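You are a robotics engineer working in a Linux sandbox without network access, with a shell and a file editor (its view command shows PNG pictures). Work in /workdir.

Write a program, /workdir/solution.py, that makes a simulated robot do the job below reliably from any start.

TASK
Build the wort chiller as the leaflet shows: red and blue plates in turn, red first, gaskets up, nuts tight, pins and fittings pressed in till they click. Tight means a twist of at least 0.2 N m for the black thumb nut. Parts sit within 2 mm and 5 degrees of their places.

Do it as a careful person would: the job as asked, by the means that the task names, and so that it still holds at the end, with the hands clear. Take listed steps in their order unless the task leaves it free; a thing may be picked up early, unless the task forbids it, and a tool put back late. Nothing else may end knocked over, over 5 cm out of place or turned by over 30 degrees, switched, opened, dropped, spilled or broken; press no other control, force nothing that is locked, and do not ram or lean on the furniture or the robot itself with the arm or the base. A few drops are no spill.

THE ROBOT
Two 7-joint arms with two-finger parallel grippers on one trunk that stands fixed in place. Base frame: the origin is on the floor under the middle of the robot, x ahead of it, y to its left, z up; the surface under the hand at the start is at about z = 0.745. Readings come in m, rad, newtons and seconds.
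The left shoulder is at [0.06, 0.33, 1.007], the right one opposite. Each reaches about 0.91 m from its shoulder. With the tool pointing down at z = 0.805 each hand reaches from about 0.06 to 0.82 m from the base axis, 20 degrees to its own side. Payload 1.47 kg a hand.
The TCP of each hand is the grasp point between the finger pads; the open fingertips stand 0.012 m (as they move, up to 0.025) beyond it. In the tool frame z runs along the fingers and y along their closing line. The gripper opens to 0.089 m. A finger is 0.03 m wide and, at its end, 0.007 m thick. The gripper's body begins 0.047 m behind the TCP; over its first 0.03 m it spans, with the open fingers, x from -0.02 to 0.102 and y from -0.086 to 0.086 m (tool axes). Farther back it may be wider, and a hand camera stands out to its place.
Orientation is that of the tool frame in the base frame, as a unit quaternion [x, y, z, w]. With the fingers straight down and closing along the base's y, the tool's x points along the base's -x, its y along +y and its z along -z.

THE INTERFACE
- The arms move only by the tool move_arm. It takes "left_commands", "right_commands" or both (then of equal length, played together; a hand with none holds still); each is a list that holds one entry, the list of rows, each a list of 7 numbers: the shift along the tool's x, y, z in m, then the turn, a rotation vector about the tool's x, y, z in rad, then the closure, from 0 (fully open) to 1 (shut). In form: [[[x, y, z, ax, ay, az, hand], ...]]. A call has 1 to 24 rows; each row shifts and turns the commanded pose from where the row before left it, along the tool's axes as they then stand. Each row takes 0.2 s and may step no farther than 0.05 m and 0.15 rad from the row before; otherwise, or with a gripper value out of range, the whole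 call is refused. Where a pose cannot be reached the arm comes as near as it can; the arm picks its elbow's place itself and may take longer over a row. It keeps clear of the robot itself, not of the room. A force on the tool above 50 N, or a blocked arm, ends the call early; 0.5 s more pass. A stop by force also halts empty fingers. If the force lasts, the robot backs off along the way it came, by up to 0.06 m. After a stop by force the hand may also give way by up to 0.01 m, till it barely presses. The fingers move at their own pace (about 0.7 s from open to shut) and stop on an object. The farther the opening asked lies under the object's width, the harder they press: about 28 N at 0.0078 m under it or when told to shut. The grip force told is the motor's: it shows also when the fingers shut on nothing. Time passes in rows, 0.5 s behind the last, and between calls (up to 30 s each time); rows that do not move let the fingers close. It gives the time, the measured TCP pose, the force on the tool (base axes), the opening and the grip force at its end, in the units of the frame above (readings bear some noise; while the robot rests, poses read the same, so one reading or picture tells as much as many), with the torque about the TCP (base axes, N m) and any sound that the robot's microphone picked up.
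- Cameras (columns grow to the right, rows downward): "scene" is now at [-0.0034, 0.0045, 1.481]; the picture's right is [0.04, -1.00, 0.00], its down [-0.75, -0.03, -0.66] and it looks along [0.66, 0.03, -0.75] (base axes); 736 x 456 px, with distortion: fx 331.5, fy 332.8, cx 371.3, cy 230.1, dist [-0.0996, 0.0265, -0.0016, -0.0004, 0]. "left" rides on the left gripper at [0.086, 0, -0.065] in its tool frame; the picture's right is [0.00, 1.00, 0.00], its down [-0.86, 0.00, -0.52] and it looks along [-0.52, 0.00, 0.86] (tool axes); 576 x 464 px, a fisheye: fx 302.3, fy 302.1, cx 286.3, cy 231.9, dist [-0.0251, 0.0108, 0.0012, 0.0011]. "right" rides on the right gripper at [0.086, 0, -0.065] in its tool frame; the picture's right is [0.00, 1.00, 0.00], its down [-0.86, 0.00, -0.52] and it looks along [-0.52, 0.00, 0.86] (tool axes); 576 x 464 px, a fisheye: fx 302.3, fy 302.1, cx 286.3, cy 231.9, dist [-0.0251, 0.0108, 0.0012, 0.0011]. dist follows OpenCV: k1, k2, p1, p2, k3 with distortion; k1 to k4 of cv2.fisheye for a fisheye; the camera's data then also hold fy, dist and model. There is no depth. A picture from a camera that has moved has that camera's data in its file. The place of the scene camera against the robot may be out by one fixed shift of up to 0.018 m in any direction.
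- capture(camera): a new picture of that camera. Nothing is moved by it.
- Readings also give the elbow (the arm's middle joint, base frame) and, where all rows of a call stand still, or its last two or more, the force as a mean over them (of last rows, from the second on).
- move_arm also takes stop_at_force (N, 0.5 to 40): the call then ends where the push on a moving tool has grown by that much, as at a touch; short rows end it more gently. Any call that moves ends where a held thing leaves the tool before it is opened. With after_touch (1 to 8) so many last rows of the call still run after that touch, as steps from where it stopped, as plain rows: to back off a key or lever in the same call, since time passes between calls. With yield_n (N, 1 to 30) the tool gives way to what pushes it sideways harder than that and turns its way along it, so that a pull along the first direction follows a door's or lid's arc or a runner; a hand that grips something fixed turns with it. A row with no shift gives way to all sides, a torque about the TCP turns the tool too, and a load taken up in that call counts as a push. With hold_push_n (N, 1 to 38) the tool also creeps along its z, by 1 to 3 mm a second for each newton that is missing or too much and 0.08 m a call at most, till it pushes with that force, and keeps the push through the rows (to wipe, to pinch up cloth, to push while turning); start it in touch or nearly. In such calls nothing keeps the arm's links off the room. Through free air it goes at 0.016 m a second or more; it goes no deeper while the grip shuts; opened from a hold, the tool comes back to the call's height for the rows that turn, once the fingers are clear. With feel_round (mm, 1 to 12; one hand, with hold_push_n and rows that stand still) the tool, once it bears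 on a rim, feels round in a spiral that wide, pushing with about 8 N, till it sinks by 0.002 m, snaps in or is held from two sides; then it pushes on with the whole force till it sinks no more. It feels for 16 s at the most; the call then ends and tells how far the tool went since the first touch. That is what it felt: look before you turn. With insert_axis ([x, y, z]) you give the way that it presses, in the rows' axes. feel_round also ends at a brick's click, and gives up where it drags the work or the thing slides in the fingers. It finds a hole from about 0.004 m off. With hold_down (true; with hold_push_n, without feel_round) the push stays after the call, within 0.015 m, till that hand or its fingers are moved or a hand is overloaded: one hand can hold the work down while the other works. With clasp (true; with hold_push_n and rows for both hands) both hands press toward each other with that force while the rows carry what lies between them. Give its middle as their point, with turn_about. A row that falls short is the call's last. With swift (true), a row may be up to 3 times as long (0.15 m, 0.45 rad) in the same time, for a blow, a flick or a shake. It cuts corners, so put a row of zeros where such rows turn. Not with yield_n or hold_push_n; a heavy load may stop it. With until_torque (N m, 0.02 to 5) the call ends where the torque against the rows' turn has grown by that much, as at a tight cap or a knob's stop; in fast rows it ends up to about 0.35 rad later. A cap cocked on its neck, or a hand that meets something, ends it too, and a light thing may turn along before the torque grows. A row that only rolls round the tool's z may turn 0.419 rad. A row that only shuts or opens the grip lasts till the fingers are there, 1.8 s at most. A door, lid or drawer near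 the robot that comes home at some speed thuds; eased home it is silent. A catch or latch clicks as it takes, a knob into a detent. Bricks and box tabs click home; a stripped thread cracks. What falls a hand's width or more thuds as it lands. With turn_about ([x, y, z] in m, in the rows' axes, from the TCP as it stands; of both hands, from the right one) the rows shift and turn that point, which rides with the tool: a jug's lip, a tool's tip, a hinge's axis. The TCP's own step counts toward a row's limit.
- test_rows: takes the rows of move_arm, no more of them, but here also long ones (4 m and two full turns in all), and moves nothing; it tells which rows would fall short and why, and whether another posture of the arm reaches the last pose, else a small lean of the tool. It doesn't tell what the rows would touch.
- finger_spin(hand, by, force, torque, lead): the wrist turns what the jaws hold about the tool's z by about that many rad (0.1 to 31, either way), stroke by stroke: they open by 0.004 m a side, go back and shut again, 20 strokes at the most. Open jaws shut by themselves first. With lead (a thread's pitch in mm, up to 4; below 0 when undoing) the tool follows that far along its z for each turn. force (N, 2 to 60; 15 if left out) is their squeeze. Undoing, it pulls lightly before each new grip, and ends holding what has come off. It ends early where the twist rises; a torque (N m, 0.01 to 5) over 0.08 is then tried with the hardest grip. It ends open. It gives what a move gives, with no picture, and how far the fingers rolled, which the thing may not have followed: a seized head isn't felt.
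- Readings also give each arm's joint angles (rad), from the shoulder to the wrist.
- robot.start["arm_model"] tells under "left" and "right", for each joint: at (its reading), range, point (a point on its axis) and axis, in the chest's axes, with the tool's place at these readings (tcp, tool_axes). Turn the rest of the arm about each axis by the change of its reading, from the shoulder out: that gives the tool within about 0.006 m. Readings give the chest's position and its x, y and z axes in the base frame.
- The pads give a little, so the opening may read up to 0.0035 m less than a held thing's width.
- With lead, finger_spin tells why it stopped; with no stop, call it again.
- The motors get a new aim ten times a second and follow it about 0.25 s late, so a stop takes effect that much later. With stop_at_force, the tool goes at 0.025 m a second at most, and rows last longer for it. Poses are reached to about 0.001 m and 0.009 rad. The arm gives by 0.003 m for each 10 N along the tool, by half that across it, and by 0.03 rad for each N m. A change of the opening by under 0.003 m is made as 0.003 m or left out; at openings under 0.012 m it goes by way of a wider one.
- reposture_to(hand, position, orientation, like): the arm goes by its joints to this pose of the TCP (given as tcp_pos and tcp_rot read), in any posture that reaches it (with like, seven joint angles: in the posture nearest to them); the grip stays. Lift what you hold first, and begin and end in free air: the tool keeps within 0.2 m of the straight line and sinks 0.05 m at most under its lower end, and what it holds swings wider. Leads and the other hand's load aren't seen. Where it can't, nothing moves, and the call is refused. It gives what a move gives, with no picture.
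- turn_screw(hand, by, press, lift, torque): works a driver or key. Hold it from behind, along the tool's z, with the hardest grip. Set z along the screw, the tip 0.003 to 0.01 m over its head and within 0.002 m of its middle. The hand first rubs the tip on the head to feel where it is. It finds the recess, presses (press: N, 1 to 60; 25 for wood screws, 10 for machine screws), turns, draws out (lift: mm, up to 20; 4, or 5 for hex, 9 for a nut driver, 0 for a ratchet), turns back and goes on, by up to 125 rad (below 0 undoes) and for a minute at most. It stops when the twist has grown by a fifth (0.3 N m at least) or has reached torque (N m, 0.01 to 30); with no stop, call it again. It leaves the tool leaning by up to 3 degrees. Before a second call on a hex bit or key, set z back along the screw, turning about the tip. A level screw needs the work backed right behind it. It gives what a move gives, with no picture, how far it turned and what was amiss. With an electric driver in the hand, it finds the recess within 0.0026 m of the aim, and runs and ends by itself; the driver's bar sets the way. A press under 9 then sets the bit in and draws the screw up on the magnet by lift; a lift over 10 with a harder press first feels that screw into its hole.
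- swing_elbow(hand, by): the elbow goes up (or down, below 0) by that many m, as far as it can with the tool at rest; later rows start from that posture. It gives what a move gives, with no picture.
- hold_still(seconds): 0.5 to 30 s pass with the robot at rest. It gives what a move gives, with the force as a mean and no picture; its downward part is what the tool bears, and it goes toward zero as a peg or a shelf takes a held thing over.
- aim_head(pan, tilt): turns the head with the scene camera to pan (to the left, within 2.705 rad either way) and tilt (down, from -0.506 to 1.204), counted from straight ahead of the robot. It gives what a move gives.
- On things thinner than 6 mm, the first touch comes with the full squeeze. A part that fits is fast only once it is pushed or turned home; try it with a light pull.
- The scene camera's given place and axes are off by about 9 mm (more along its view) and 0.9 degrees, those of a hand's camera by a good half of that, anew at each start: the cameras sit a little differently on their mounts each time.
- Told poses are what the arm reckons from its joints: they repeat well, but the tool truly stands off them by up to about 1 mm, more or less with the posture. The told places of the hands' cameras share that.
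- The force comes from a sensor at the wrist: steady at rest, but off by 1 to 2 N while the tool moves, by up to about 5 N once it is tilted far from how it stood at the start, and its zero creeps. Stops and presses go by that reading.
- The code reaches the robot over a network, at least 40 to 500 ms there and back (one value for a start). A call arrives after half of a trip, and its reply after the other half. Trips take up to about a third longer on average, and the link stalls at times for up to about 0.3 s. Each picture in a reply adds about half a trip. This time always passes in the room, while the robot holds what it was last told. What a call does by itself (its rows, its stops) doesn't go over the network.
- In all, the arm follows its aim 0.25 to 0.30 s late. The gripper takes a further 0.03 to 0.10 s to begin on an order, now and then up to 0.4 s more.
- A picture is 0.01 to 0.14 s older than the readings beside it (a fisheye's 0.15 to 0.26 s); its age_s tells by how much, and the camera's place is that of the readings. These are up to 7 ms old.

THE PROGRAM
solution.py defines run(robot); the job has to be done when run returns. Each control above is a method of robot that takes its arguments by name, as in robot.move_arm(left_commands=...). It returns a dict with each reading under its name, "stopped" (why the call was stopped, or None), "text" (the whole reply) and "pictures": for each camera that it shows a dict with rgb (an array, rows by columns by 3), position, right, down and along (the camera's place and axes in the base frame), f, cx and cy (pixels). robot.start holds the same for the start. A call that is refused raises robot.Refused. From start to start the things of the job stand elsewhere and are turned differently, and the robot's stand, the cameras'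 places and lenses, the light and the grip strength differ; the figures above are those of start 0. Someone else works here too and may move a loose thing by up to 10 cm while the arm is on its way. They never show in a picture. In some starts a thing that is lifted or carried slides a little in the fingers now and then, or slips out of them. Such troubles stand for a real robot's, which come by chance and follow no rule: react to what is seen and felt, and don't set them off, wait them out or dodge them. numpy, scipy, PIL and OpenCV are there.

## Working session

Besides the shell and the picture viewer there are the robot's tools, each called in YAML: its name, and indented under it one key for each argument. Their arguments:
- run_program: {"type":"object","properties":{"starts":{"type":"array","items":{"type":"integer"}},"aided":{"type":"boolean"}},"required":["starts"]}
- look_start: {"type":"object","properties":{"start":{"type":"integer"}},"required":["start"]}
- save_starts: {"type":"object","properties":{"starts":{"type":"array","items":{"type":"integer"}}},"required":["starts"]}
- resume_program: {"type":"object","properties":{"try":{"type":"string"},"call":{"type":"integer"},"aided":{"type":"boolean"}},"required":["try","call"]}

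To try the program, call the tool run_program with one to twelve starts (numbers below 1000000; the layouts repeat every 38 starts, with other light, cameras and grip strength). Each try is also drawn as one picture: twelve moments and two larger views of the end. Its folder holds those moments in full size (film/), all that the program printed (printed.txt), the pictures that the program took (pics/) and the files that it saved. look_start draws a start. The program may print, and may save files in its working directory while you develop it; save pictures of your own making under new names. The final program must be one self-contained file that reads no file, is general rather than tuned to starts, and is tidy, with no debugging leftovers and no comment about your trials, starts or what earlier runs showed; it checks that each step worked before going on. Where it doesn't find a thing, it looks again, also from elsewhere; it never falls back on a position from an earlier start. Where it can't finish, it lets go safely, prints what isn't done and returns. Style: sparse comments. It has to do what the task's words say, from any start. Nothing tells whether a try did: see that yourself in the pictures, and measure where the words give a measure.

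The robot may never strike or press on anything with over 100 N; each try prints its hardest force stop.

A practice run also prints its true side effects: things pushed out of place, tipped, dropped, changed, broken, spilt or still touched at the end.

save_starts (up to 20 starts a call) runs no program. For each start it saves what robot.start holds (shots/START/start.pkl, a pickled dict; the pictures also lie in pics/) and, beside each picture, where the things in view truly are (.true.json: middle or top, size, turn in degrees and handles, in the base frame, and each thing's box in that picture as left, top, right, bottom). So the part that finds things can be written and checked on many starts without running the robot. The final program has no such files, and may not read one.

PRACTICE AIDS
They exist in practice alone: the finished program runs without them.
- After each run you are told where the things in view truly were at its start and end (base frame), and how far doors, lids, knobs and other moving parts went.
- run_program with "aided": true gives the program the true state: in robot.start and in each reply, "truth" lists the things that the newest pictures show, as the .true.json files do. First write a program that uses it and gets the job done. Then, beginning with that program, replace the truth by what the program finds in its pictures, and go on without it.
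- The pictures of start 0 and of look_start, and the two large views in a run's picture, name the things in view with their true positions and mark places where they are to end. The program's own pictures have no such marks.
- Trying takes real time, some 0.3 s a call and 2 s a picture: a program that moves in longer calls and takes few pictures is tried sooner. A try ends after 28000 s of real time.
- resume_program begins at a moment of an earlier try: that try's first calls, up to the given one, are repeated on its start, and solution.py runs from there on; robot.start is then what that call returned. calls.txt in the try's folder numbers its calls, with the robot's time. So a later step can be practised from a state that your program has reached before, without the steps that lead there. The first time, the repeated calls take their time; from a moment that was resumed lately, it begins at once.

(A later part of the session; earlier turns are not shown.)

```bash
cd /workdir/dev; cat p6_stock.py p7_hands.py
```

```text
# ---------------------------------------------------------------- keeping track of the parts

STOCK = {'red plate': 4, 'blue plate': 4, 'cover': 1, 'base': 1, 'holder': 1, 'thermometer': 1, 'pin': 2, 'nut': 4,
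         'red fitting': 2, 'blue fitting': 2}
SOCKETS = {'pin': [flat(-HOLDER_PITCH, 0, 6 * MM), flat(0, 0, 6 * MM)], 'thermometer': [flat(HOLDER_PITCH, 0, 28 * MM)]}
SURE, CONVINCING = 0.58, {'fitting': 0.52, 'thermometer': 0.62, 'pin': 0.66, 'nut': 0.7}


def refit(views, part, others):
    """Fits a part near where it was last seen."""
    if part.tilted:
        return fit(views, [part], others, (1.5, 1.5, 0.5, 0.7, 0.7, 1.5), frame=flat(*part.middle))
    part.pose = flat(*part.pose.p[:2], part.level, part.pose.yaw)
    return fit(views, [part], others, (4, 4, 0.4, 0, 0, 0 if part.kind in ROUND else 3))


class Store(Bench):
    """Finds the parts, and finds them again when they have been moved or have fallen."""

    def known(self, kind):
        return [p for p in self.things + [a.load for a in self.arms if a.load] if p.kind == kind]

    def lacking(self):
        return [kind for kind, count in STOCK.items() if len(self.known(kind)) < count]

    def calibrate(self, arm, views):
        mount_by_fingers(views)
        plates = [p for kind in ('red plate', 'blue plate')
                  for score, p in candidates(views, kind, self.table @ flat(-0.09, 0, 0), (0.21, 0.53), 4) if score > 0.35]
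        good = len(plates) > 1 and mount_by_plates(views, plates) > 0.8
        arm.mount = views[0].mount
        return good

    def survey(self):
        first = {arm: arm.view(self.robot.start) for arm in self.arms}
        self.find_table(list(first.values()))
        for arm in self.arms:
            self.park(arm)
        views = self.tour()
        self.arms = [arm for arm in self.arms if len(views[arm]) > 2]
        if not all([self.calibrate(arm, views[arm]) for arm in self.arms]):
            more = self.tour(turn=0.5)
            views = {arm: views[arm] + more[arm] for arm in self.arms}
            if not all([self.calibrate(arm, views[arm]) for arm in self.arms]):
                raise Trouble('the hand cameras could not be calibrated')
        for arm in self.arms:
            first[arm].mount = arm.mount
        views = [view for arm in self.arms for view in views[arm]]
        self.find_table(views + [first[arm] for arm in self.arms])
        self.sweep(views)
        for turn in (0.5, -0.5):
            if self.lacking():
                self.sweep_again(turn)
        if self.lacking():
            raise Hopeless('not found: ' + ', '.join(self.lacking()))

    def guesses(self, views, kind, around=None):
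        """Where a part may be, if it stands as it was laid out."""
        if kind in SOCKETS:
            return [Part(kind, holder.pose @ socket) for holder in self.known('holder') for socket in SOCKETS[kind]]
        region, half, count = self.table @ flat(-0.09, 0, 0), (0.215, 0.525), STOCK[kind] + 10
        if around is not None:
            region, half, count = Pose(around, self.table.R), [0.13 + Part(kind, Pose()).radius] * 2, STOCK[kind] + 4
        found = [part for score, part in candidates(views, kind, region, half, count) if score > 0.3]
        if kind == 'holder':
            found = [Part(kind, p.pose @ flat(x * MM, 0, 0)) for p in found[:3] for x in range(-40, 41, 8)]
            found.sort(key=lambda p: -refit(nearest(views, p), p, []))
            found = [Part(kind, p.pose @ flat(0, 0, 0, turn)) for p in found[:2] for turn in (0, PI)]
            found.sort(key=lambda p: -sum(refit(nearest(views, p), Part(k, p.pose @ s), []) for k in SOCKETS for s in SOCKETS[k]))
        return found

    def vacant(self, part):
        """Whether a part would be on the table here, and not inside another."""
        body = part.shape[0]
        probe = part.pose(body.centre + body.half * [0.6, 0.6, 0.2 if 'plate' in part.kind else 0.6]
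                          * list(product((1, -1), repeat=3)))
        beneath = ('rest', 'holder', 'base') if part.kind in SOCKETS else ('rest',)
        return (np.abs(self.table.inv()(part.middle)[:2]) < self.desk.shape[0].half[:2]).all() and all(
            p.distance(probe).min() > 0 for p in self.things if p.kind not in beneath)

    def enter(self, part):
        {'base': self.built, 'holder': self.fixed}.get(part.kind, self.loose).append(part)
        if 'plate' in part.kind and not part.stray:
            self.fixed.append(Part('rest', flat(*part.pose.p[:2], part.level, part.pose.yaw)))

    def forget(self, part):
        self.loose, self.built, self.fixed = ([p for p in parts if p is not part]
                                              for parts in (self.loose, self.built, self.fixed))

    def confirm(self, views, part):
        """Fits a part where it was last seen; it is struck off the list if the pictures don't show it there."""
        before = part.pose
        if refit(views, part, self.things) > SURE - 0.08:
            return True
        self.forget(part)
        part.pose = before
        return False

    def recheck(self, views, around, radius):
        """Makes sure that the things in plain view round a place are still where they were."""
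        for part in self.known('holder') + list(self.loose):
            others = [p for p in self.things if p is not part]
            marks = part.pose(skin(part.shape[:1], 1)[1::2] + UP * 2 * MM)
            seen = [v for v in nearest(views, part) if v.shows(marks, others).all()]
            if seen and not part.tilted and norm((part.pose.p - around)[:2]) < radius:
                self.confirm(seen, part)

    def look_at(self, point, count=3):
        """Pictures of a place from above, from different sides."""
        options = []
        for arm in sorted(self.arms, key=lambda a: (a.load is not None, norm(a.shoulder - point))):
            for turn, back in product((0, 1.2, -1.2, 2.4), (0, 0.05, 0.1, 0.18)):
                goal = Pose((*point[:2], TABLE_Z + 0.16), pointing(arm.bearing(point) + turn, 2 * back))
                goal = self.aloft(arm, goal.shifted(-back * unit((point - arm.shoulder) * [1, 1, 0])))
                if (arm, turn) not in [o[:2] for o in options] and self.roomy(arm, goal):
                    options.append((arm, turn, goal))
        views = []
        for arm, _, goal in options[:count]:
            self.travel(arm, goal)
            if not arm.load and arm.gap < 0.08:
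                arm.grip(FULL_GAP)
            views.append(arm.look())
        return views

    def hunt(self, views, kind, around):
        buried = [p for p in self.built if 'plate' in p.kind][:-1]
        known = [p for p in self.things if p not in buried]
        return hunt(views, kind, around, known, self.desk, 6 if kind in ROUND else 3) if views else []

    def fly_high(self, hidden):
        """Sets the height of the ways over what lies about, and higher while a big part may lie anywhere."""
        tops = [p.outline()[:, 2].max() + 0.02 for p in self.loose if p.stray]
        self.cruise = max([CRUISE + 0.045 * (hidden and any(kind not in ROUND for kind in self.lacking()))] + tops)

    def search(self, around, seat=None):
        """Looks at a place from three sides for the missing parts, however they may lie."""
        self.fly_high(bool(self.built))
        views = self.look_at(around)
        self.recheck(views, around, 0.2)
        for kind in self.lacking() if views else ():
            starts = [[part] for part in self.guesses(views, kind, around) if self.vacant(part)][:4]
            if kind in ('base', 'holder'):
                fits = [(0, refit(views, part, self.things), part) for part, in starts]
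            else:
                starts += [lies(kind, pose, self.things) for _, pose in self.hunt(views, kind, around)]
                starts += [[Part(kind, seat.raised(z * MM)) for z in range(-3, 20, 3)]] if seat else []
                fits = sorted((pin_down(views, parts, self.things) for parts in starts), key=lambda f: -f[0])
            for _, good, part in fits:
                if good > CONVINCING.get(family(kind), 0.72) and kind in self.lacking() and self.vacant(part):
                    self.enter(part)
        self.fly_high(False)

    def sweep(self, views):
        """Enters the missing parts that pictures of the whole table show, and looks closer where they only hint."""
        hints = []
        for kind in self.lacking():
            for part in self.guesses(views, kind):
                if kind in self.lacking() and self.vacant(part):
                    hints.append(Part(kind, part.pose))
                    if refit(nearest(views, part), part, self.things) > SURE + 0.2 * bool(self.built[1:]):
                        self.enter(part)
        places = [self.table((x, y, 0)) for x in (-0.2, 0) for y in (-0.42, -0.21, 0, 0.21, 0.42)]
        for kind in self.lacking():
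            traces = [found for place in places if kind not in ('base', 'holder')
                      for found in self.hunt(nearest(views, Part(kind, Pose(place)), 4), kind, place)[:2]]
            leads = [Part(kind, pose) for _, pose in sorted(traces, key=lambda found: -found[0])]
            own = [p for p in hints if p.kind == kind and self.vacant(p)]
            visited = []
            for place in [p.middle for p in own[:1] + leads[:3] + own[1:3]]:
                if kind in self.lacking() and all(norm(place - other) > 0.05 for other in visited):
                    visited.append(place)
                    self.search(place)

    def sweep_again(self, turn):
        self.fly_high(bool(self.built))
        views = [view for own in self.tour(turn).values() for view in own]
        self.recheck(views, self.table.p, 1)
        self.sweep(views)
        self.fly_high(False)
# ---------------------------------------------------------------- taking parts, and setting them down

# width in the grip, opening on the way there, height of the fingertips over the part's foot (mm)
GRIPS = {'pin': (8, 24, 31), 'plate': (52, 59, -6), 'cover': (22, 36, 13.5), 'nut': (24, 36, 4),
         'fitting': (18, 30, 7), 'thermometer': (32, 44, -1)}
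LEANS = np.radians([0, 8, -6, 15, -12, 22, 30, 38])


def grip_of(part):
    width, opening, low = GRIPS[family(part.kind)]
    return np.array([width, width + 7 if part.stray else opening, low]) * MM


def grasp(part, azimuth, lean, cant=0., along=0., ease=0., reach=0.):
    """The tool's pose in the frame of a part that it holds.

    It leans along the pads and cants across them; it holds the part off its middle by along,
    less deep by ease, and past its axis by reach."""
    width, _, low = grip_of(part)
    R = pointing(azimuth, lean) @ exp_rot([cant, 0, 0])
    height = 0.014 * abs(np.sin(lean)) + reach * abs(np.cos(lean))
    z = low + ease + height - abs(cant) * width / 2 if R[2, 2] < 0.01 else part.top - 3.5 * MM - height
    return Pose((along * np.cos(azimuth), 0, z) + R[:, 2] * (reach - fingertip(width)), R)


def styles(part, turning=False):
    """The kinds of grasp to try on a part, each with its drawback; turning ones stand it up from any pose."""
    if 'plate' in part.kind:
        return [(4 * abs(lean) + (lean < 0) + 25 * abs(cant) + abs(along) / 15 + 0.5 * ease, (lean, cant, along * MM, ease * MM))
                for lean, cant, along, ease in product(LEANS, (0, 0.1, -0.1), (0, -22, 22, -44, 44), (0, 4, 6.5))]
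    if turning and part.tilted:
        return [(2 * abs(abs(lean) - part.pose.tilt) + 6 / reach, (lean, 0, 0, 0, reach * MM))
                for lean, reach in product(np.radians(range(-150, 151, 10)), (10, 7, 4, 2.5, 1.5))
                if abs(abs(lean) - part.pose.tilt) < 1.1 and (abs(lean) < 1.6) == (part.pose.tilt < 2.2)]
    if part.tilted and part.kind in ROUND:
        return [(4 / reach - lean, (lean, 0, 0, 0, reach * MM)) for lean, reach in product(LEANS[-3:], (9, 6, 4))
                if part.pose.tilt - lean < 0.6 and (part.kind == 'thermometer' or part.pose.tilt < 0.6)]
    return [((8 if part.kind in ROUND else 4) * abs(lean) + (lean < 0) + 0.6 * ease, (lean, 0, 0, ease * MM))
            for lean, ease in product(LEANS, (0, 4) if part.stray else (0,))]


def grasps(part, style):
    count = 24 if part.kind in ROUND else 4 if part.kind == 'cover' else 2
    return [grasp(part, azimuth, *style) for azimuth in np.arange(count) * 2 * PI / count]


def way_out(tool):
    """Upward, but between the jaws."""
    return unit(UP - tool.R[2, 1] * tool.R[:, 1])


class Hands(Store):
    @property
    def base(self):
        return self.built[0]

    @property
    def loaded(self):
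        return next((arm for arm in self.arms if arm.load), None)

    def strain(self, arm, tool, gap, part, hanging=0.):
        """How awkward a pose at a part is for an arm: infinite where it is out of reach or too tight."""
        if tool.R[2, 2] > 0.01 or norm(tool((0, 0, -0.247)) - arm.shoulder) > STRETCH + 0.08:
            return np.inf
        hand = tool(hand_points(round(gap / MM)))
        lifts = (0, 0.012, 0.03) if abs(tool.R[2, 1]) > 0.12 else (0,)
        room = min(self.clearance(hand + lift * way_out(tool), [part]) for lift in lifts)
        q = arm.posture(tool) if room > 1.5 * MM else None
        aloft = tool.raised(max(self.cruise + 3 * MM + hanging - hand[:, 2].min(), 0))
        if q is None or abs(q[6]) > 2.9 or arm.kin.solve(aloft, q) is None:
            return np.inf
        links = arm.kin.links(q)[1]
        room = min(room, self.clearance(links, [part], 0.05))
        awkward = max(norm(links[3] - arm.shoulder) - 0.61, 0) / 0.02 + 5 * (abs(q[6]) > 2.7)
        for bad in arm.mishaps:
            if norm((bad.p - tool.p)[:2]) < 0.025:
                awkward += 2 * (abs(bad.R[:, 1] @ tool.R[:, 1]) > 0.9) + 2 * (bad.R[:, 2] @ tool.R[:, 2] > 0.995)
        return np.inf if room < 1.5 * MM else max(8 * MM - room, 0) / (3 * MM) + awkward

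    def takes(self, arm, part, holds):
        hanging = max(grip_of(part)[2], 0) + 0.021 * (part.kind == 'thermometer')
        return [self.strain(arm, part.pose @ hold, grip_of(part)[1], part, hanging) for hold in holds]

    def ways(self, arm, part, seat, style):
        """Ways to take a part and to hold it on its seat, as (strain, grasp, turned seat)."""
        holds = grasps(part, style)
        takes, n = self.takes(arm, part, holds), len(holds)
        if min(takes) == np.inf:
            return []
        place = (self.base.pose @ seat).raised(8 * MM - style[3] if 'plate' in part.kind else 0)
        puts = [self.strain(arm, place @ hold, grip_of(part)[0] + 9 * MM, part) for hold in holds]
        return [(takes[i] + puts[j] + 0.02 * abs(wrap(2 * PI * (j - i) / n + place.yaw - part.pose.yaw)),
                 holds[i], seat @ flat(0, 0, 0, 2 * PI * (j - i) / n))
                for i, j in product(range(n), repeat=2) if part.kind in ROUND or (i - j) % (n // 2) == 0]

    def plan(self, parts, seat):
        """The arm, part, grasp and turned seat that strain least, if there are any; the busy arm is preferred."""
        choices = [(drawback + (arm is not self.active) + 0.1 * norm(part.pose.p - arm.shoulder), arm, part, style)
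                   for arm, part in product(self.arms, parts) for drawback, style in styles(part)]
        best = (np.inf,)
        for drawback, arm, part, style in sorted(choices, key=lambda choice: choice[0]):
            if drawback > best[0] - (3.2 if 'plate' in part.kind else 0.5):
                break
            options = [(cost + drawback, arm, part, *way) for cost, *way in self.ways(arm, part, seat, style)]
            best = min([best] + options, key=lambda option: option[0])
        return best[1:]

    def fetch(self, kind, seat):
        """Picks up a part for a seat on the base, a fallen one first; gives the arm and the seat as turned for it."""
        self.seat = seat
        for turn in (0.5, -0.5) * 5:
            parts = [p for p in self.loose if p.kind == kind]
            first = [p for p in parts if p.stray] or parts
            if self.loaded and self.loaded.seat:
                return self.loaded, self.loaded.seat
            if self.loaded:
                self.search(self.set_down(self.loaded))
            elif not parts:
                self.sweep_again(turn)
                if turn < 0 and not any(p.kind == kind for p in self.loose):
                    raise Hopeless(f'a {kind} is nowhere on the table')
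            elif way := self.plan(first, seat):
                self.pick(*way)
            elif not (self.shift(first[0]) or self.drag(first[0])):
                if len(first) == len(parts):
                    raise Hopeless(f'no hand can take a {kind} from where it lies')
                first[0].stray = False
        raise Trouble(f'a {kind} could not be picked up')

    def pick(self, arm, part, hold, seat=None):
        count, arm.seat = len(self.things), seat
        if not (self.approach(arm, part, hold) and self.take(arm, part, hold)) and len(self.things) < count:
            self.search(part.middle)

    def approach(self, arm, part, hold):
        count, planned, opening = len(self.things), part.pose.p, grip_of(part)[1]
        self.travel(arm, self.aloft(arm, part.pose @ hold))
        arm.grip(opening)
        view = arm.look()
        self.recheck([view], planned, 0.16)
        if len(self.things) < count or not self.confirm([view], part) or norm(part.pose.p - planned) > 6 * MM:
            return False
        goal = part.pose @ hold
        height = part.outline()[:, 2].max() + 0.018 - goal(hand_points(round(opening / MM)))[:, 2].min()
        ready = goal.shifted(way_out(goal) * min(height, 0.06))
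        if not arm.move(Pose((*ready.p[:2], max(arm.aim.p[2], ready.p[2])), ready.R), ready):
            arm.mishaps.append(goal)
            self.rise(arm)
            self.forget(part)
            return False
        return self.confirm([arm.look()], part) and norm(part.pose.p - planned) < 8 * MM

    def take(self, arm, part, hold):
        width, opening, _ = grip_of(part)
        goal = part.pose @ hold
        ready = goal.shifted(way_out(goal) * ((arm.aim.p - goal.p) @ way_out(goal)))
        touched = not arm.move(ready, goal, stop_at_force=6)
        self.forget(part)
        if arm.pose.p[2] - goal.p[2] < 2.5 * MM:
            if touched:
                arm.move(arm.pose.raised(1.2 * MM))
            arm.grip(0)
            if abs(arm.gap - width) < 2.5 * MM:
                arm.load, arm.hold, arm.width = part, arm.pose.inv() @ part.pose, width
                arm.hold.p[1] = 0
                arm.first_hold, arm.origin = arm.hold, None if part.stray else part.pose
                for hand in self.arms:
                    hand.clicked = False
                arm.move(arm.aim.raised(0.022), step=0.008)
                arm.move(self.aloft(arm, arm.aim))
                self.fly_high(False)
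                return True
            arm.grip(opening)
        arm.mishaps.append(goal)
        arm.move(ready)
        self.rise(arm)
        return False

    def free_places(self, part, hold):
        """Poses in which to set a part down: on its foot, or on its side if it is held from below."""
        if 'plate' in part.kind:
            return [p.pose @ flat(0, 0, 0, turn) for p in self.known('rest') for turn in (0, PI)
                    if self.clearance(p.pose(skin(part.shape[:1], 0.01) + 4 * MM * UP), [part]) > 3 * MM]
        spots = self.table(grid((0.121, 0.37), 0.03).reshape(-1, 3) - [0.11, 0, 0])
        room = np.min([p.distance(spots + 0.01 * UP) for p in self.things if p is not part], axis=0) - part.radius
        worth, places = np.where(room > 0.01, np.minimum(room, 0.05) - 0.05 * norm(spots - self.base.pose.p), -np.inf), []
        turns = [np.eye(3)] if hold.R[2, 2] < 0.01 else [exp_rot(hold.R[:, 1] * k * PI / 2) for k in (1, -1)]
        while worth.max() > -np.inf and len(places) < 120:
            spot = spots[worth.argmax()]
            worth[norm(spots - spot) < 0.07] = -np.inf
            places += [rested(Part(part.kind, flat(*spot, yaw) @ Pose(R=R)), []).pose
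                       for yaw in np.arange(12) * PI / 6 for R in turns]
        return places

    def resting_place(self, arm, part, hold, home=None):
        """The best free place for a part in this grasp, as (strain, pose); it may be let go a little over it."""
        best, places = (np.inf, None), [home] * bool(home) + self.free_places(part, hold)
        for drop, place in product((0, 4, 8), places):
            if best[0] < 2 + drop:
                break
            cost = self.strain(arm, place.raised(drop * MM) @ hold, grip_of(part)[1], part) + drop
            best = min(best, (cost, place.raised(drop * MM)), key=lambda option: option[0])
        return best

    def shift(self, part):
        """Picks up a part that lies badly, to set it down better; tells whether there was a way."""
        options = []
        for arm, (drawback, style) in product(self.arms, styles(part, turning=True)):
            holds = [h for h in grasps(part, style) if abs((part.pose @ h).R[2, 1]) < 0.3]
            options += [(cost + drawback + 5 * abs((part.pose @ hold).R[2, 1]), arm, hold)
                        for cost, hold in zip(self.takes(arm, part, holds), holds) if cost < np.inf]
        best, tried = (np.inf,), set()
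        for cost, arm, hold in sorted(options, key=lambda option: option[0]):
            key = arm, round(hold.R[2, 2], 2), round(hold.R[2, 0], 2)
            if key not in tried and cost < best[0] - 3:
                tried.add(key)
                best = min(best, (cost + self.resting_place(arm, part, hold)[0], arm, part, hold), key=lambda b: b[0])
        if best[1:]:
            self.pick(*best[1:])
        return bool(best[1:])

    def set_down(self, arm):
        """Puts the load where it came from, or on a free place; gives the place."""
        part, hold = arm.load, arm.hold.inv()
        place = self.resting_place(arm, part, hold, arm.origin)[1]
        if place is None:
            raise Trouble(f'there is no place to set the {part.kind} down')
        goal = place @ hold
        self.travel(arm, self.aloft(arm, goal))
        arm.move(goal.raised(0.02))
        arm.move(goal.raised(-MM), stop_at_force=3)
        self.let_go(arm)
        return place.p

    def let_go(self, arm):
        arm.load = None
        arm.grip(min(arm.gap + 9 * MM, FULL_GAP))
        arm.aim = arm.pose
        arm.move(arm.aim.raised(0.02), step=0.008)
        self.rise(arm)

    def poke(self, part, points, radius):
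        """An arm, and its pose with the shut fingertips on the first of the points, that suits them all."""
        best = (np.inf, None, None)
        for lean, arm, turn in product(LEANS, self.arms, np.arange(12) * PI / 6):
            drawback = 8 * abs(lean) + (lean < 0) + (arm is not self.active) + 0.2 * abs(wrap(turn))
            if drawback < best[0] - 0.5:
                R = pointing(heading(arm.pose) + turn, lean)
                tools = [Pose(point + UP * radius * abs(np.sin(lean)) - R[:, 2] * fingertip(0), R) for point in points]
                cost = drawback + max(self.strain(arm, tool, 0, part) for tool in tools)
                best = min(best, (cost, arm, tools[0]), key=lambda option: option[0])
        return best[1:]

    def drag(self, part):
        """Draws a part into the open with the fingertips on its top; tells whether there was a way."""
        plate = 'plate' in part.kind
        body = part.pose(skin(part.shape[:1], 8 * MM) * [1, 1, 0] + 4 * MM * UP) if plate else part.outline()
        around = np.array([(x, y, 6) for x in (-16, 0, 16) for y in (-34, 34)] if plate else
                          [(30 * np.cos(a), 30 * np.sin(a), 6) for a in np.arange(12) * PI / 6]) * MM
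        gap = lambda points: self.clearance(points, [part, self.desk])
        options, first = [], min(gap(body), 0) - MM
        for yaw, length in product(part.pose.yaw + np.arange(16) * PI / 8, (0.02, 0.035, 0.055, 0.085)):
            step = length * np.array([np.cos(yaw), np.sin(yaw), 0])
            end = flat(*(part.middle + step)[:2], TABLE_Z, part.pose.yaw)
            if self.desk.distance(end(around * [1.3, 1.3, 0])).max() < MM and min(
                    gap(body + t * step) for t in np.linspace(0.1, 1, 8)) > first:
                options.append((min(gap(end(around)), 0.015) + min(gap(body + step), 0.01) - 0.1 * length, step))
        eye = part.middle + 0.1 * UP
        top = eye - UP * (cast(eye, -UP[None], [part])[0][0] - 0.018 * np.sin(part.pose.tilt) * plate)
        for _, step in sorted(options, key=lambda option: -option[0])[:6]:
            arm, touch = self.poke(part, [top, top + step], 0.016 if plate else 4 * MM)
            if arm:
                self.travel(arm, self.aloft(arm, touch))
                arm.grip(0)
                arm.move(touch.raised(0.025))
                arm.lower(0.045, 3)
                arm.move(arm.aim.shifted(step), step=4 * MM, hold_push_n=7 if plate else 4)
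                self.rise(arm)
                self.forget(part)
                self.search(part.middle + step)
                return True
        return False
```

```bash
cd /workdir/dev; cat p8_job.py p9_run.py
```

```text
# ---------------------------------------------------------------- the job

# heights over the seat at which a part is still clear, and at which it has surely been taken (mm)
ENTRIES = {'pin': (12, 9), 'nut': (16, 13), 'fitting': (13, 9.5), 'thermometer': (24, 15)}
STACK_TOP, PIN_TOP, NUT_GAP, ROLL, TIGHT = BASE_H + 8 * PLATE_H, 68 * MM, 0.033, 2.85, 0.23
# where else to try a plate that rests on a pin: along, across (mm) and turned (rad)
NUDGES = [(0, 0, 0), (1.2, 0, 0), (-1.2, 0, 0), (0, 0, 0.016), (0, 0, -0.016), (0, 1.2, 0), (0, -1.2, 0)]


class Job(Hands):
    def fit_built(self, views, pose):
        """Fits what has been built so far as one body, from a pose of the base; tells whether it is there."""
        marks, before = [p for p in self.built if p.kind in ('base', 'cover')], self.base.pose
        self.move_built(flat(*pose.p[:2], TABLE_Z, pose.yaw))
        first, loads = self.base.pose, [a.load for a in self.arms if a.load]
        good = fit(views, marks, self.things + loads, (3, 3, 0.4, 0.1, 0.1, 2), (8, 4, 2.5, 2.5))
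        self.move_built(self.base.pose, first, marks)
        if good < 0.5:
            self.move_built(before)
        return good >= 0.5

    def find_base(self):
        before, views = self.base.pose, self.look_at(self.base.pose.p)
        poses = [before] + [p.pose for _, p in candidates(views, 'base', Pose(before.p, self.table.R), (0.24, 0.24), 5)]
        return any(self.fit_built(views, flat(*p.p, before.yaw + wrap(p.yaw - before.yaw, PI))) for p in poses)

    def locate(self, view):
        """Finds the base afresh, then the lean of each bare pin."""
        if not self.fit_built([view], self.base.pose):
            self.rise(self.active)
            raise Trouble('the base has moved' if self.find_base() else 'the base is not where it was')
        others = self.things + [a.load for a in self.arms if a.load]
        for pin in [p for p in self.built if p.kind == 'pin' and self.built[-1].kind in ('pin', 'red plate', 'blue plate')]:
            before, ray = pin.pose, pin.pose((0, 0, PIN_L)) - view.pose.p
            pivot = flat(*before((0, 0, 6 * MM)), np.arctan2(ray[1], ray[0]))
            end_on = norm(ray[:2]) < -0.5 * ray[2]
            if fit([view], [pin], others, (0.15, 0.15, 0, 2, 2 * end_on, 0), frame=pivot) < SURE or pin.pose.tilt > 0.06:
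                pin.pose = before

    def move_built(self, pose, before=None, but=()):
        change = pose @ (before or self.base.pose).inv()
        for part in self.built:
            if part not in but:
                part.pose = change @ part.pose

    def measure_load(self, arm, view):
        """Finds how the load sits between the pads, also when it has slid down."""
        part = arm.load
        pads = flat(*view.tool((0, 0, 0.015)), heading(view.tool))
        cant = np.degrees(abs(arm.hold.R[1, 2]))
        sigma = (1.5, 0.3, 1, 0.4 + cant, 3, 2 if part.kind == 'cover' else 0.5)
        if part.kind in ROUND:
            sigma = (0.6, 0.3, 0.6, 0.3, 0.7, 0)
        best = (0.45, view.tool @ arm.hold)
        for z, pitch in [(0, 0), *product((-4 * MM, -8 * MM), (0, 0.08, -0.08))]:
            part.pose = pads @ Pose(UP * z, exp_rot([0, pitch, 0])) @ pads.inv() @ view.tool @ arm.hold
            good = fit([view], [part], self.things, sigma, (5, 3, 2.5), pads)
            best = max(best, (good + 20 * z - 0.5 * abs(pitch), part.pose), key=lambda b: b[0])
            if best[0] > 0.75 or not (good or z):
                break
        part.pose, arm.hold = best[1], view.tool.inv() @ best[1]
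        slide = arm.first_hold.inv() @ arm.hold
        by_the_rim = 'plate' in part.kind and arm.hold.inv()(UP * fingertip(arm.width))[2] > -MM
        if slide.tilt > 0.12 or norm(slide.p) > 9 * MM or by_the_rim and slide.p[2] < -2.2 * MM:
            arm.seat = None
            raise Trouble(f'the {part.kind} has slid in the hand')

    def over(self, arm, seat, height):
        return (upright(self.base.pose) @ seat).raised(height) @ arm.hold.inv()

    def viewpoint(self, arm, seat, height):
        """Where to hold the load, over its seat or a wide one somewhat off it, so that the base shows."""
        goal = self.over(arm, seat, height)
        if arm.load.kind in ROUND:
            return goal
        marks = self.base.pose([(x * i, y * j, z) for i, j in CORNERS for x, y, z in (
            (STUD_X, STUD_Y, STUD_TOP), (0.1, 0.05, 0.025), (PIN_X - 4 * MM, 0, PIN_TOP + MM), (PIN_X, 0, PIN_TOP + MM))])
        ahead = self.base.pose.R[:, np.abs(goal.R[:, 0] @ self.base.pose.R[:, :2]).argmax()]
        options = [goal.shifted(ahead * d * MM * k) for d in ((45, 60) if arm.load.kind == 'cover' else (24, 36, 48))
                   for k in (1, -1)]
        options = [g for g in options if arm.posture(g) is not None and self.clearance(g(self.bulk(arm))) > 2.5 * MM]
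        return max(options, default=goal, key=lambda g: arm.preview(g).shows(marks, [Part(arm.load.kind, g @ arm.hold)])
                   @ (0.1 / norm(marks - g(arm.mount.p))) - 20 * norm(g.p - goal.p))

    def sight(self, arm):
        view = arm.look()
        self.measure_load(arm, view)
        self.locate(view)

    def seated(self, kind, seat, above):
        """The part, if there is one, that has got to a seat or near enough over it, be it by a fall."""
        for part in [p for p in self.things if p.kind == kind]:
            off = (self.base.pose @ seat).inv() @ part.pose
            square = off.tilt < 0.15 if kind in ROUND else off.tilt < 0.03 and abs(wrap(off.yaw, PI)) < 0.05
            if square and norm(off.p[:2]) < 3.5 * MM and -3 * MM < off.p[2] < above:
                if part in self.loose:
                    self.forget(part)
                    self.built.append(part)
                    part.pose = self.base.pose @ seat
                return part
        return None

    def beside(self, arm, seat):
        return norm((arm.load.pose.p - self.base.pose(seat.p))[:2])

    def left_to_go(self, arm, seat):
        return arm.load.pose.p[2] - self.base.pose(seat.p)[2]

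    def release(self, arm, seat, rise):
        """Lets go of a part on its seat, and looks whether it has stayed there."""
        part, height = arm.load, self.left_to_go(arm, seat)
        arm.load = None
        arm.grip(arm.width + 9 * MM)
        arm.aim = arm.pose
        arm.move(arm.aim.raised(rise))
        view, place, others = arm.look(), self.base.pose @ seat, list(self.things)
        part.pose = place
        self.built.append(part)
        if part.kind in ROUND:
            there = arm.clicked or any(fit([view], [Part(part.kind, place.raised(z))], others, (1, 1, 2, 0.5, 0.5, 0)) > 0.3
                                       for z in (0, height / 2, height))
        else:
            good = fit([view], [part], others, (2, 2, 2, 0.7, 0.7, 1.5))
            there = good > 0.5 and abs(part.pose.p[2] - place.p[2]) < 2.8 * MM and part.pose.tilt < 0.03
        if not there:
            self.forget(part)
            raise Lost(f'the {part.kind} does not sit in its place', place.p)
        self.locate(view)
        return part

    def stack(self, kind, level):
        """Lays a plate or the cover over the pins."""
        seat = flat(0, 0, BASE_H + level * PLATE_H)
        if self.seated(kind, seat, 3 * MM):
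            return
        arm, seat = self.fetch(kind, seat)
        clear = STUD_TOP - seat.p[2]
        entry, enough = (clear, 4 * MM) if kind == 'cover' else (PIN_TOP - seat.p[2], 9.5 * MM)
        self.travel(arm, self.viewpoint(arm, seat, clear + 0.022))
        self.sight(arm)
        for x, y, turn in NUDGES:
            near = self.viewpoint(arm, seat, entry + 7 * MM)
            if not arm.move(Pose((*near.p[:2], arm.aim.p[2]), near.R), near, stop_at_force=5):
                raise Trouble(f'the {kind} met something over the base')
            self.sight(arm)
            a, b = self.base.pose.inv()([p.pose((0, 0, PIN_L)) for p in self.built if p.kind == 'pin'])
            tips = Pose() if kind == 'cover' else flat(*(a + b)[:2] / 2, 0, (a - b)[1] / (a - b)[0])
            aim = flat(x * MM, y * MM, 0, turn) @ tips @ seat
            arm.move(self.over(arm, aim, entry + 7 * MM))
            arm.settle(self.over(arm, aim, entry + 3 * MM))
            error = arm.aim.p - self.over(arm, aim, entry + 3 * MM).p + 0.5 * MM * arm.inward
            if arm.lower(8 * MM, 3, step=1.5 * MM):
                arm.move(self.over(arm, aim if kind == 'cover' else seat, -4 * MM).shifted(error), stop_at_force=4.5)
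            if self.left_to_go(arm, seat) < enough:
                break
            if not arm.move(arm.aim.raised(entry + 7 * MM - self.left_to_go(arm, seat)), stop_at_force=6):
                break
        else:
            arm.seat = None
            raise Trouble(f'the {kind} does not go over the pins')
        self.release(arm, seat, 0.035 + clear)

    def enter_hole(self, arm, seat, force):
        """Lowers a small part till it has gone in, or over, by a few millimetres."""
        kind = arm.load.kind
        clear, taken = np.array(ENTRIES[family(kind)]) * MM
        for _ in range(3):
            self.travel(arm, self.viewpoint(arm, seat, clear + 0.026))
            self.sight(arm)
            arm.settle(self.over(arm, seat, clear + 4 * MM))
            arm.lower(clear + 6 * MM, force, yield_n=1.5)
            if self.left_to_go(arm, seat) > taken - MM and not arm.clicked:
                arm.read(arm.send([[0] * 6 + [arm.closure]], hold_push_n=8, feel_round=4,
                                  insert_axis=(-arm.pose.R[2]).tolist()))
            if self.left_to_go(arm, seat) < taken and self.beside(arm, seat) < 4 * MM or arm.clicked:
                return
            arm.move(arm.aim.raised(clear + 0.015 - self.left_to_go(arm, seat)))
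        arm.seat = None
        raise Trouble(f'the {kind} does not find its place')

    def press_in(self, kind, seat):
        part = self.seated(kind, seat, (ENTRIES[family(kind)][1] + 0.5) * MM)
        if part is None:
            arm, seat = self.fetch(kind, seat)
            self.enter_hole(arm, seat, 5)
            arm.press(15, self.left_to_go(arm, seat) + 1.5 * MM)
            if kind == 'pin' and arm.clicked:
                arm.settle(self.over(arm, seat, self.left_to_go(arm, seat)))
            part = self.release(arm, seat, 0.05)
        if not any(arm.clicked for arm in self.arms):
            self.push(part)

    def push(self, part):
        """Presses on a part's top with the shut fingers till it clicks, or is as far down as it goes."""
        arm, touch = self.poke(part, [part.pose(UP * part.top)], 0.015 if part.kind == 'thermometer' else 4 * MM)
        if arm is None:
            raise Hopeless(f'no hand can press the {part.kind} home')
        self.travel(arm, self.aloft(arm, touch.raised(0.02)))
        arm.grip(0)
        arm.settle(touch.raised(0.018))
        arm.lower(0.02, 4)
        force = arm.press(38, arm.pose.p[2] - touch.p[2] + 3 * MM)
        height = arm.pose.p[2] - touch.p[2]
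        arm.move(touch.raised(0.03))
        if not (arm.clicked or force > 30 and abs(height) < MM):
            self.forget(part)
            raise Lost(f'the {part.kind} has not clicked', part.middle)

    def put_nut(self, corner):
        seat = flat(corner[0] * STUD_X, corner[1] * STUD_Y, STUD_TOP - NUT_H)
        if not self.seated('nut', seat, 9 * MM):
            arm, seat = self.fetch('nut', seat)
            self.enter_hole(arm, seat, 4)
            self.release(arm, seat, 0.045)

    def stance(self, foot):
        """An arm, and the lean, with which the wrist can roll round and round over a nut."""
        for lean in np.radians([0, 2, 4, 6, 9]):
            for arm in sorted(self.arms, key=lambda a: norm(a.shoulder - foot) + 0.02 * (a is not self.active)):
                R = pointing(arm.bearing(foot), lean)
                q = arm.posture(Pose(foot + UP * 0.1 - R[:, 2] * fingertip(0.024), R))
                if q is not None:
                    return arm, R, lean
        raise Trouble('a nut is out of reach')

    def tighten(self, corner):
        """Makes a nut tight; tells whether it was loose."""
        stud = flat(corner[0] * STUD_X, corner[1] * STUD_Y, STACK_TOP + COVER_H)
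        nut = min(self.known('nut'), key=lambda p: norm(p.pose.p - self.base.pose(stud.p)))
        arm, R, lean = self.stance(self.base.pose(stud.p))
        place = lambda: Pose(self.base.pose(stud.p) + UP * (4.5 * MM + 0.024 * lean) - R[:, 2] * fingertip(0.024)
                             + R[:, 0] * 7 * MM * lean, R)
        self.travel(arm, place().raised(0.045))
        arm.grip(NUT_GAP)
        self.locate(arm.look())
        arm.settle(place().raised(0.022))
        if not arm.move(place(), stop_at_force=5):
            raise Trouble('the fingers do not go round a nut')
        loose = self.screw(arm, place().p[2])
        arm.grip(NUT_GAP)
        arm.aim = arm.pose
        arm.move(arm.aim.raised(0.045))
        view = arm.look()
        nut.pose = self.base.pose @ stud
        self.locate(view)
        good = fit([view], [nut], self.things, (0.7, 0.7, 3, 0.5, 0.5, 0))
        if good < 0.4 or nut.pose.p[2] - self.base.pose(stud.p)[2] > 2.5 * MM:
            raise Trouble('a nut is not down on the cover')
        return loose

    def screw(self, arm, height):
        """Strokes of the wrist, till the nut resists right from the start of one; each ends turning forward."""
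        for stroke in range(11):
            sunk = height - arm.pose.p[2]
            arm.roll(arm.sign * arm.q[6] - ROLL, NUT_GAP, 0.6 * sunk * (abs(sunk) > 1.2 * MM))
            arm.roll(2 * ROLL, 0, until_torque=TIGHT)
            if arm.stopped:
                turned = ROLL - arm.sign * arm.q[6]
                arm.roll(0.8 if turned < 1 else 2 * ROLL - turned, 0)
                if turned < 1:
                    return stroke > 0
        raise Trouble('a nut does not get tight')

    def tighten_all(self):
        """Goes round crosswise till all four nuts are tight at once."""
        firm = 0
        for corner in CORNERS * 4:
            firm = 1 if self.attempt(partial(self.tighten, corner)) else firm + 1
            if firm == 4:
                return
        raise Trouble('the nuts do not stay tight')

    def recover(self, trouble):
        """Gets the hand clear, and finds what has been lost."""
        arm = self.active
        if arm and arm.load:
            self.rise(arm)
        elif arm:
            self.let_go(arm)
        if isinstance(trouble, Lost):
            seat = self.base.pose @ self.seat
            self.search(trouble.place, seat if norm((seat.p - trouble.place)[:2]) < 0.05 else None)
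            if self.lacking():
                self.sweep_again(0)

    def attempt(self, step):
        trouble = None
        for _ in range(7):
            try:
                if trouble:
                    self.recover(trouble)
                return step()
            except Hopeless:
                raise
            except Trouble as latest:
                trouble = latest
        raise Hopeless(str(trouble))

    def withdraw(self, arm):
        """Sets down what a hand still holds, and takes the arm away."""
        with suppress(Trouble):
            if arm.load:
                self.rise(arm)
                self.set_down(arm)
        with suppress(Trouble):
            if arm.load:
                arm.lower(0.25, 4)
        if self.desk and arm is self.active:
            self.let_go(arm)
            self.swing(arm, self.parking(arm))

    def steps(self):
        yield 'finding the parts', self.survey
        for k in (1, -1):
            yield 'a guide pin', partial(self.press_in, 'pin', flat(k * PIN_X, 0, 12 * MM))
        for level in range(8):
            yield f'plate {level + 1}', partial(self.stack, ('red plate', 'blue plate')[level % 2], level)
        yield 'the cover', partial(self.stack, 'cover', 8)
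        for corner in CORNERS:
            yield 'putting on a nut', partial(self.put_nut, corner)
        yield 'tightening the nuts', self.tighten_all
        for i, j in CORNERS:
            kind = 'red fitting' if i == j else 'blue fitting'
            yield f'a {kind}', partial(self.press_in, kind, flat(i * PORT_X, j * PORT_Y, STACK_TOP + COVER_H))
        yield 'the thermometer', partial(self.press_in, 'thermometer', flat(0, 0, STACK_TOP + BOSS_TOP + 2 * MM))
def run(robot):
    job = Job(robot)
    steps = list(job.steps())
    for k, (name, step) in enumerate(steps):
        try:
            job.attempt(step)
        except (Trouble, robot.Refused) as trouble:
            print(f'Stopped: {trouble}. Not done: ' + ', '.join(name for name, _ in steps[k:]) + '.')
            break
    else:
        print('The chiller is built.')
    job.withdraw(job.loaded or job.active or job.arms[0])
```

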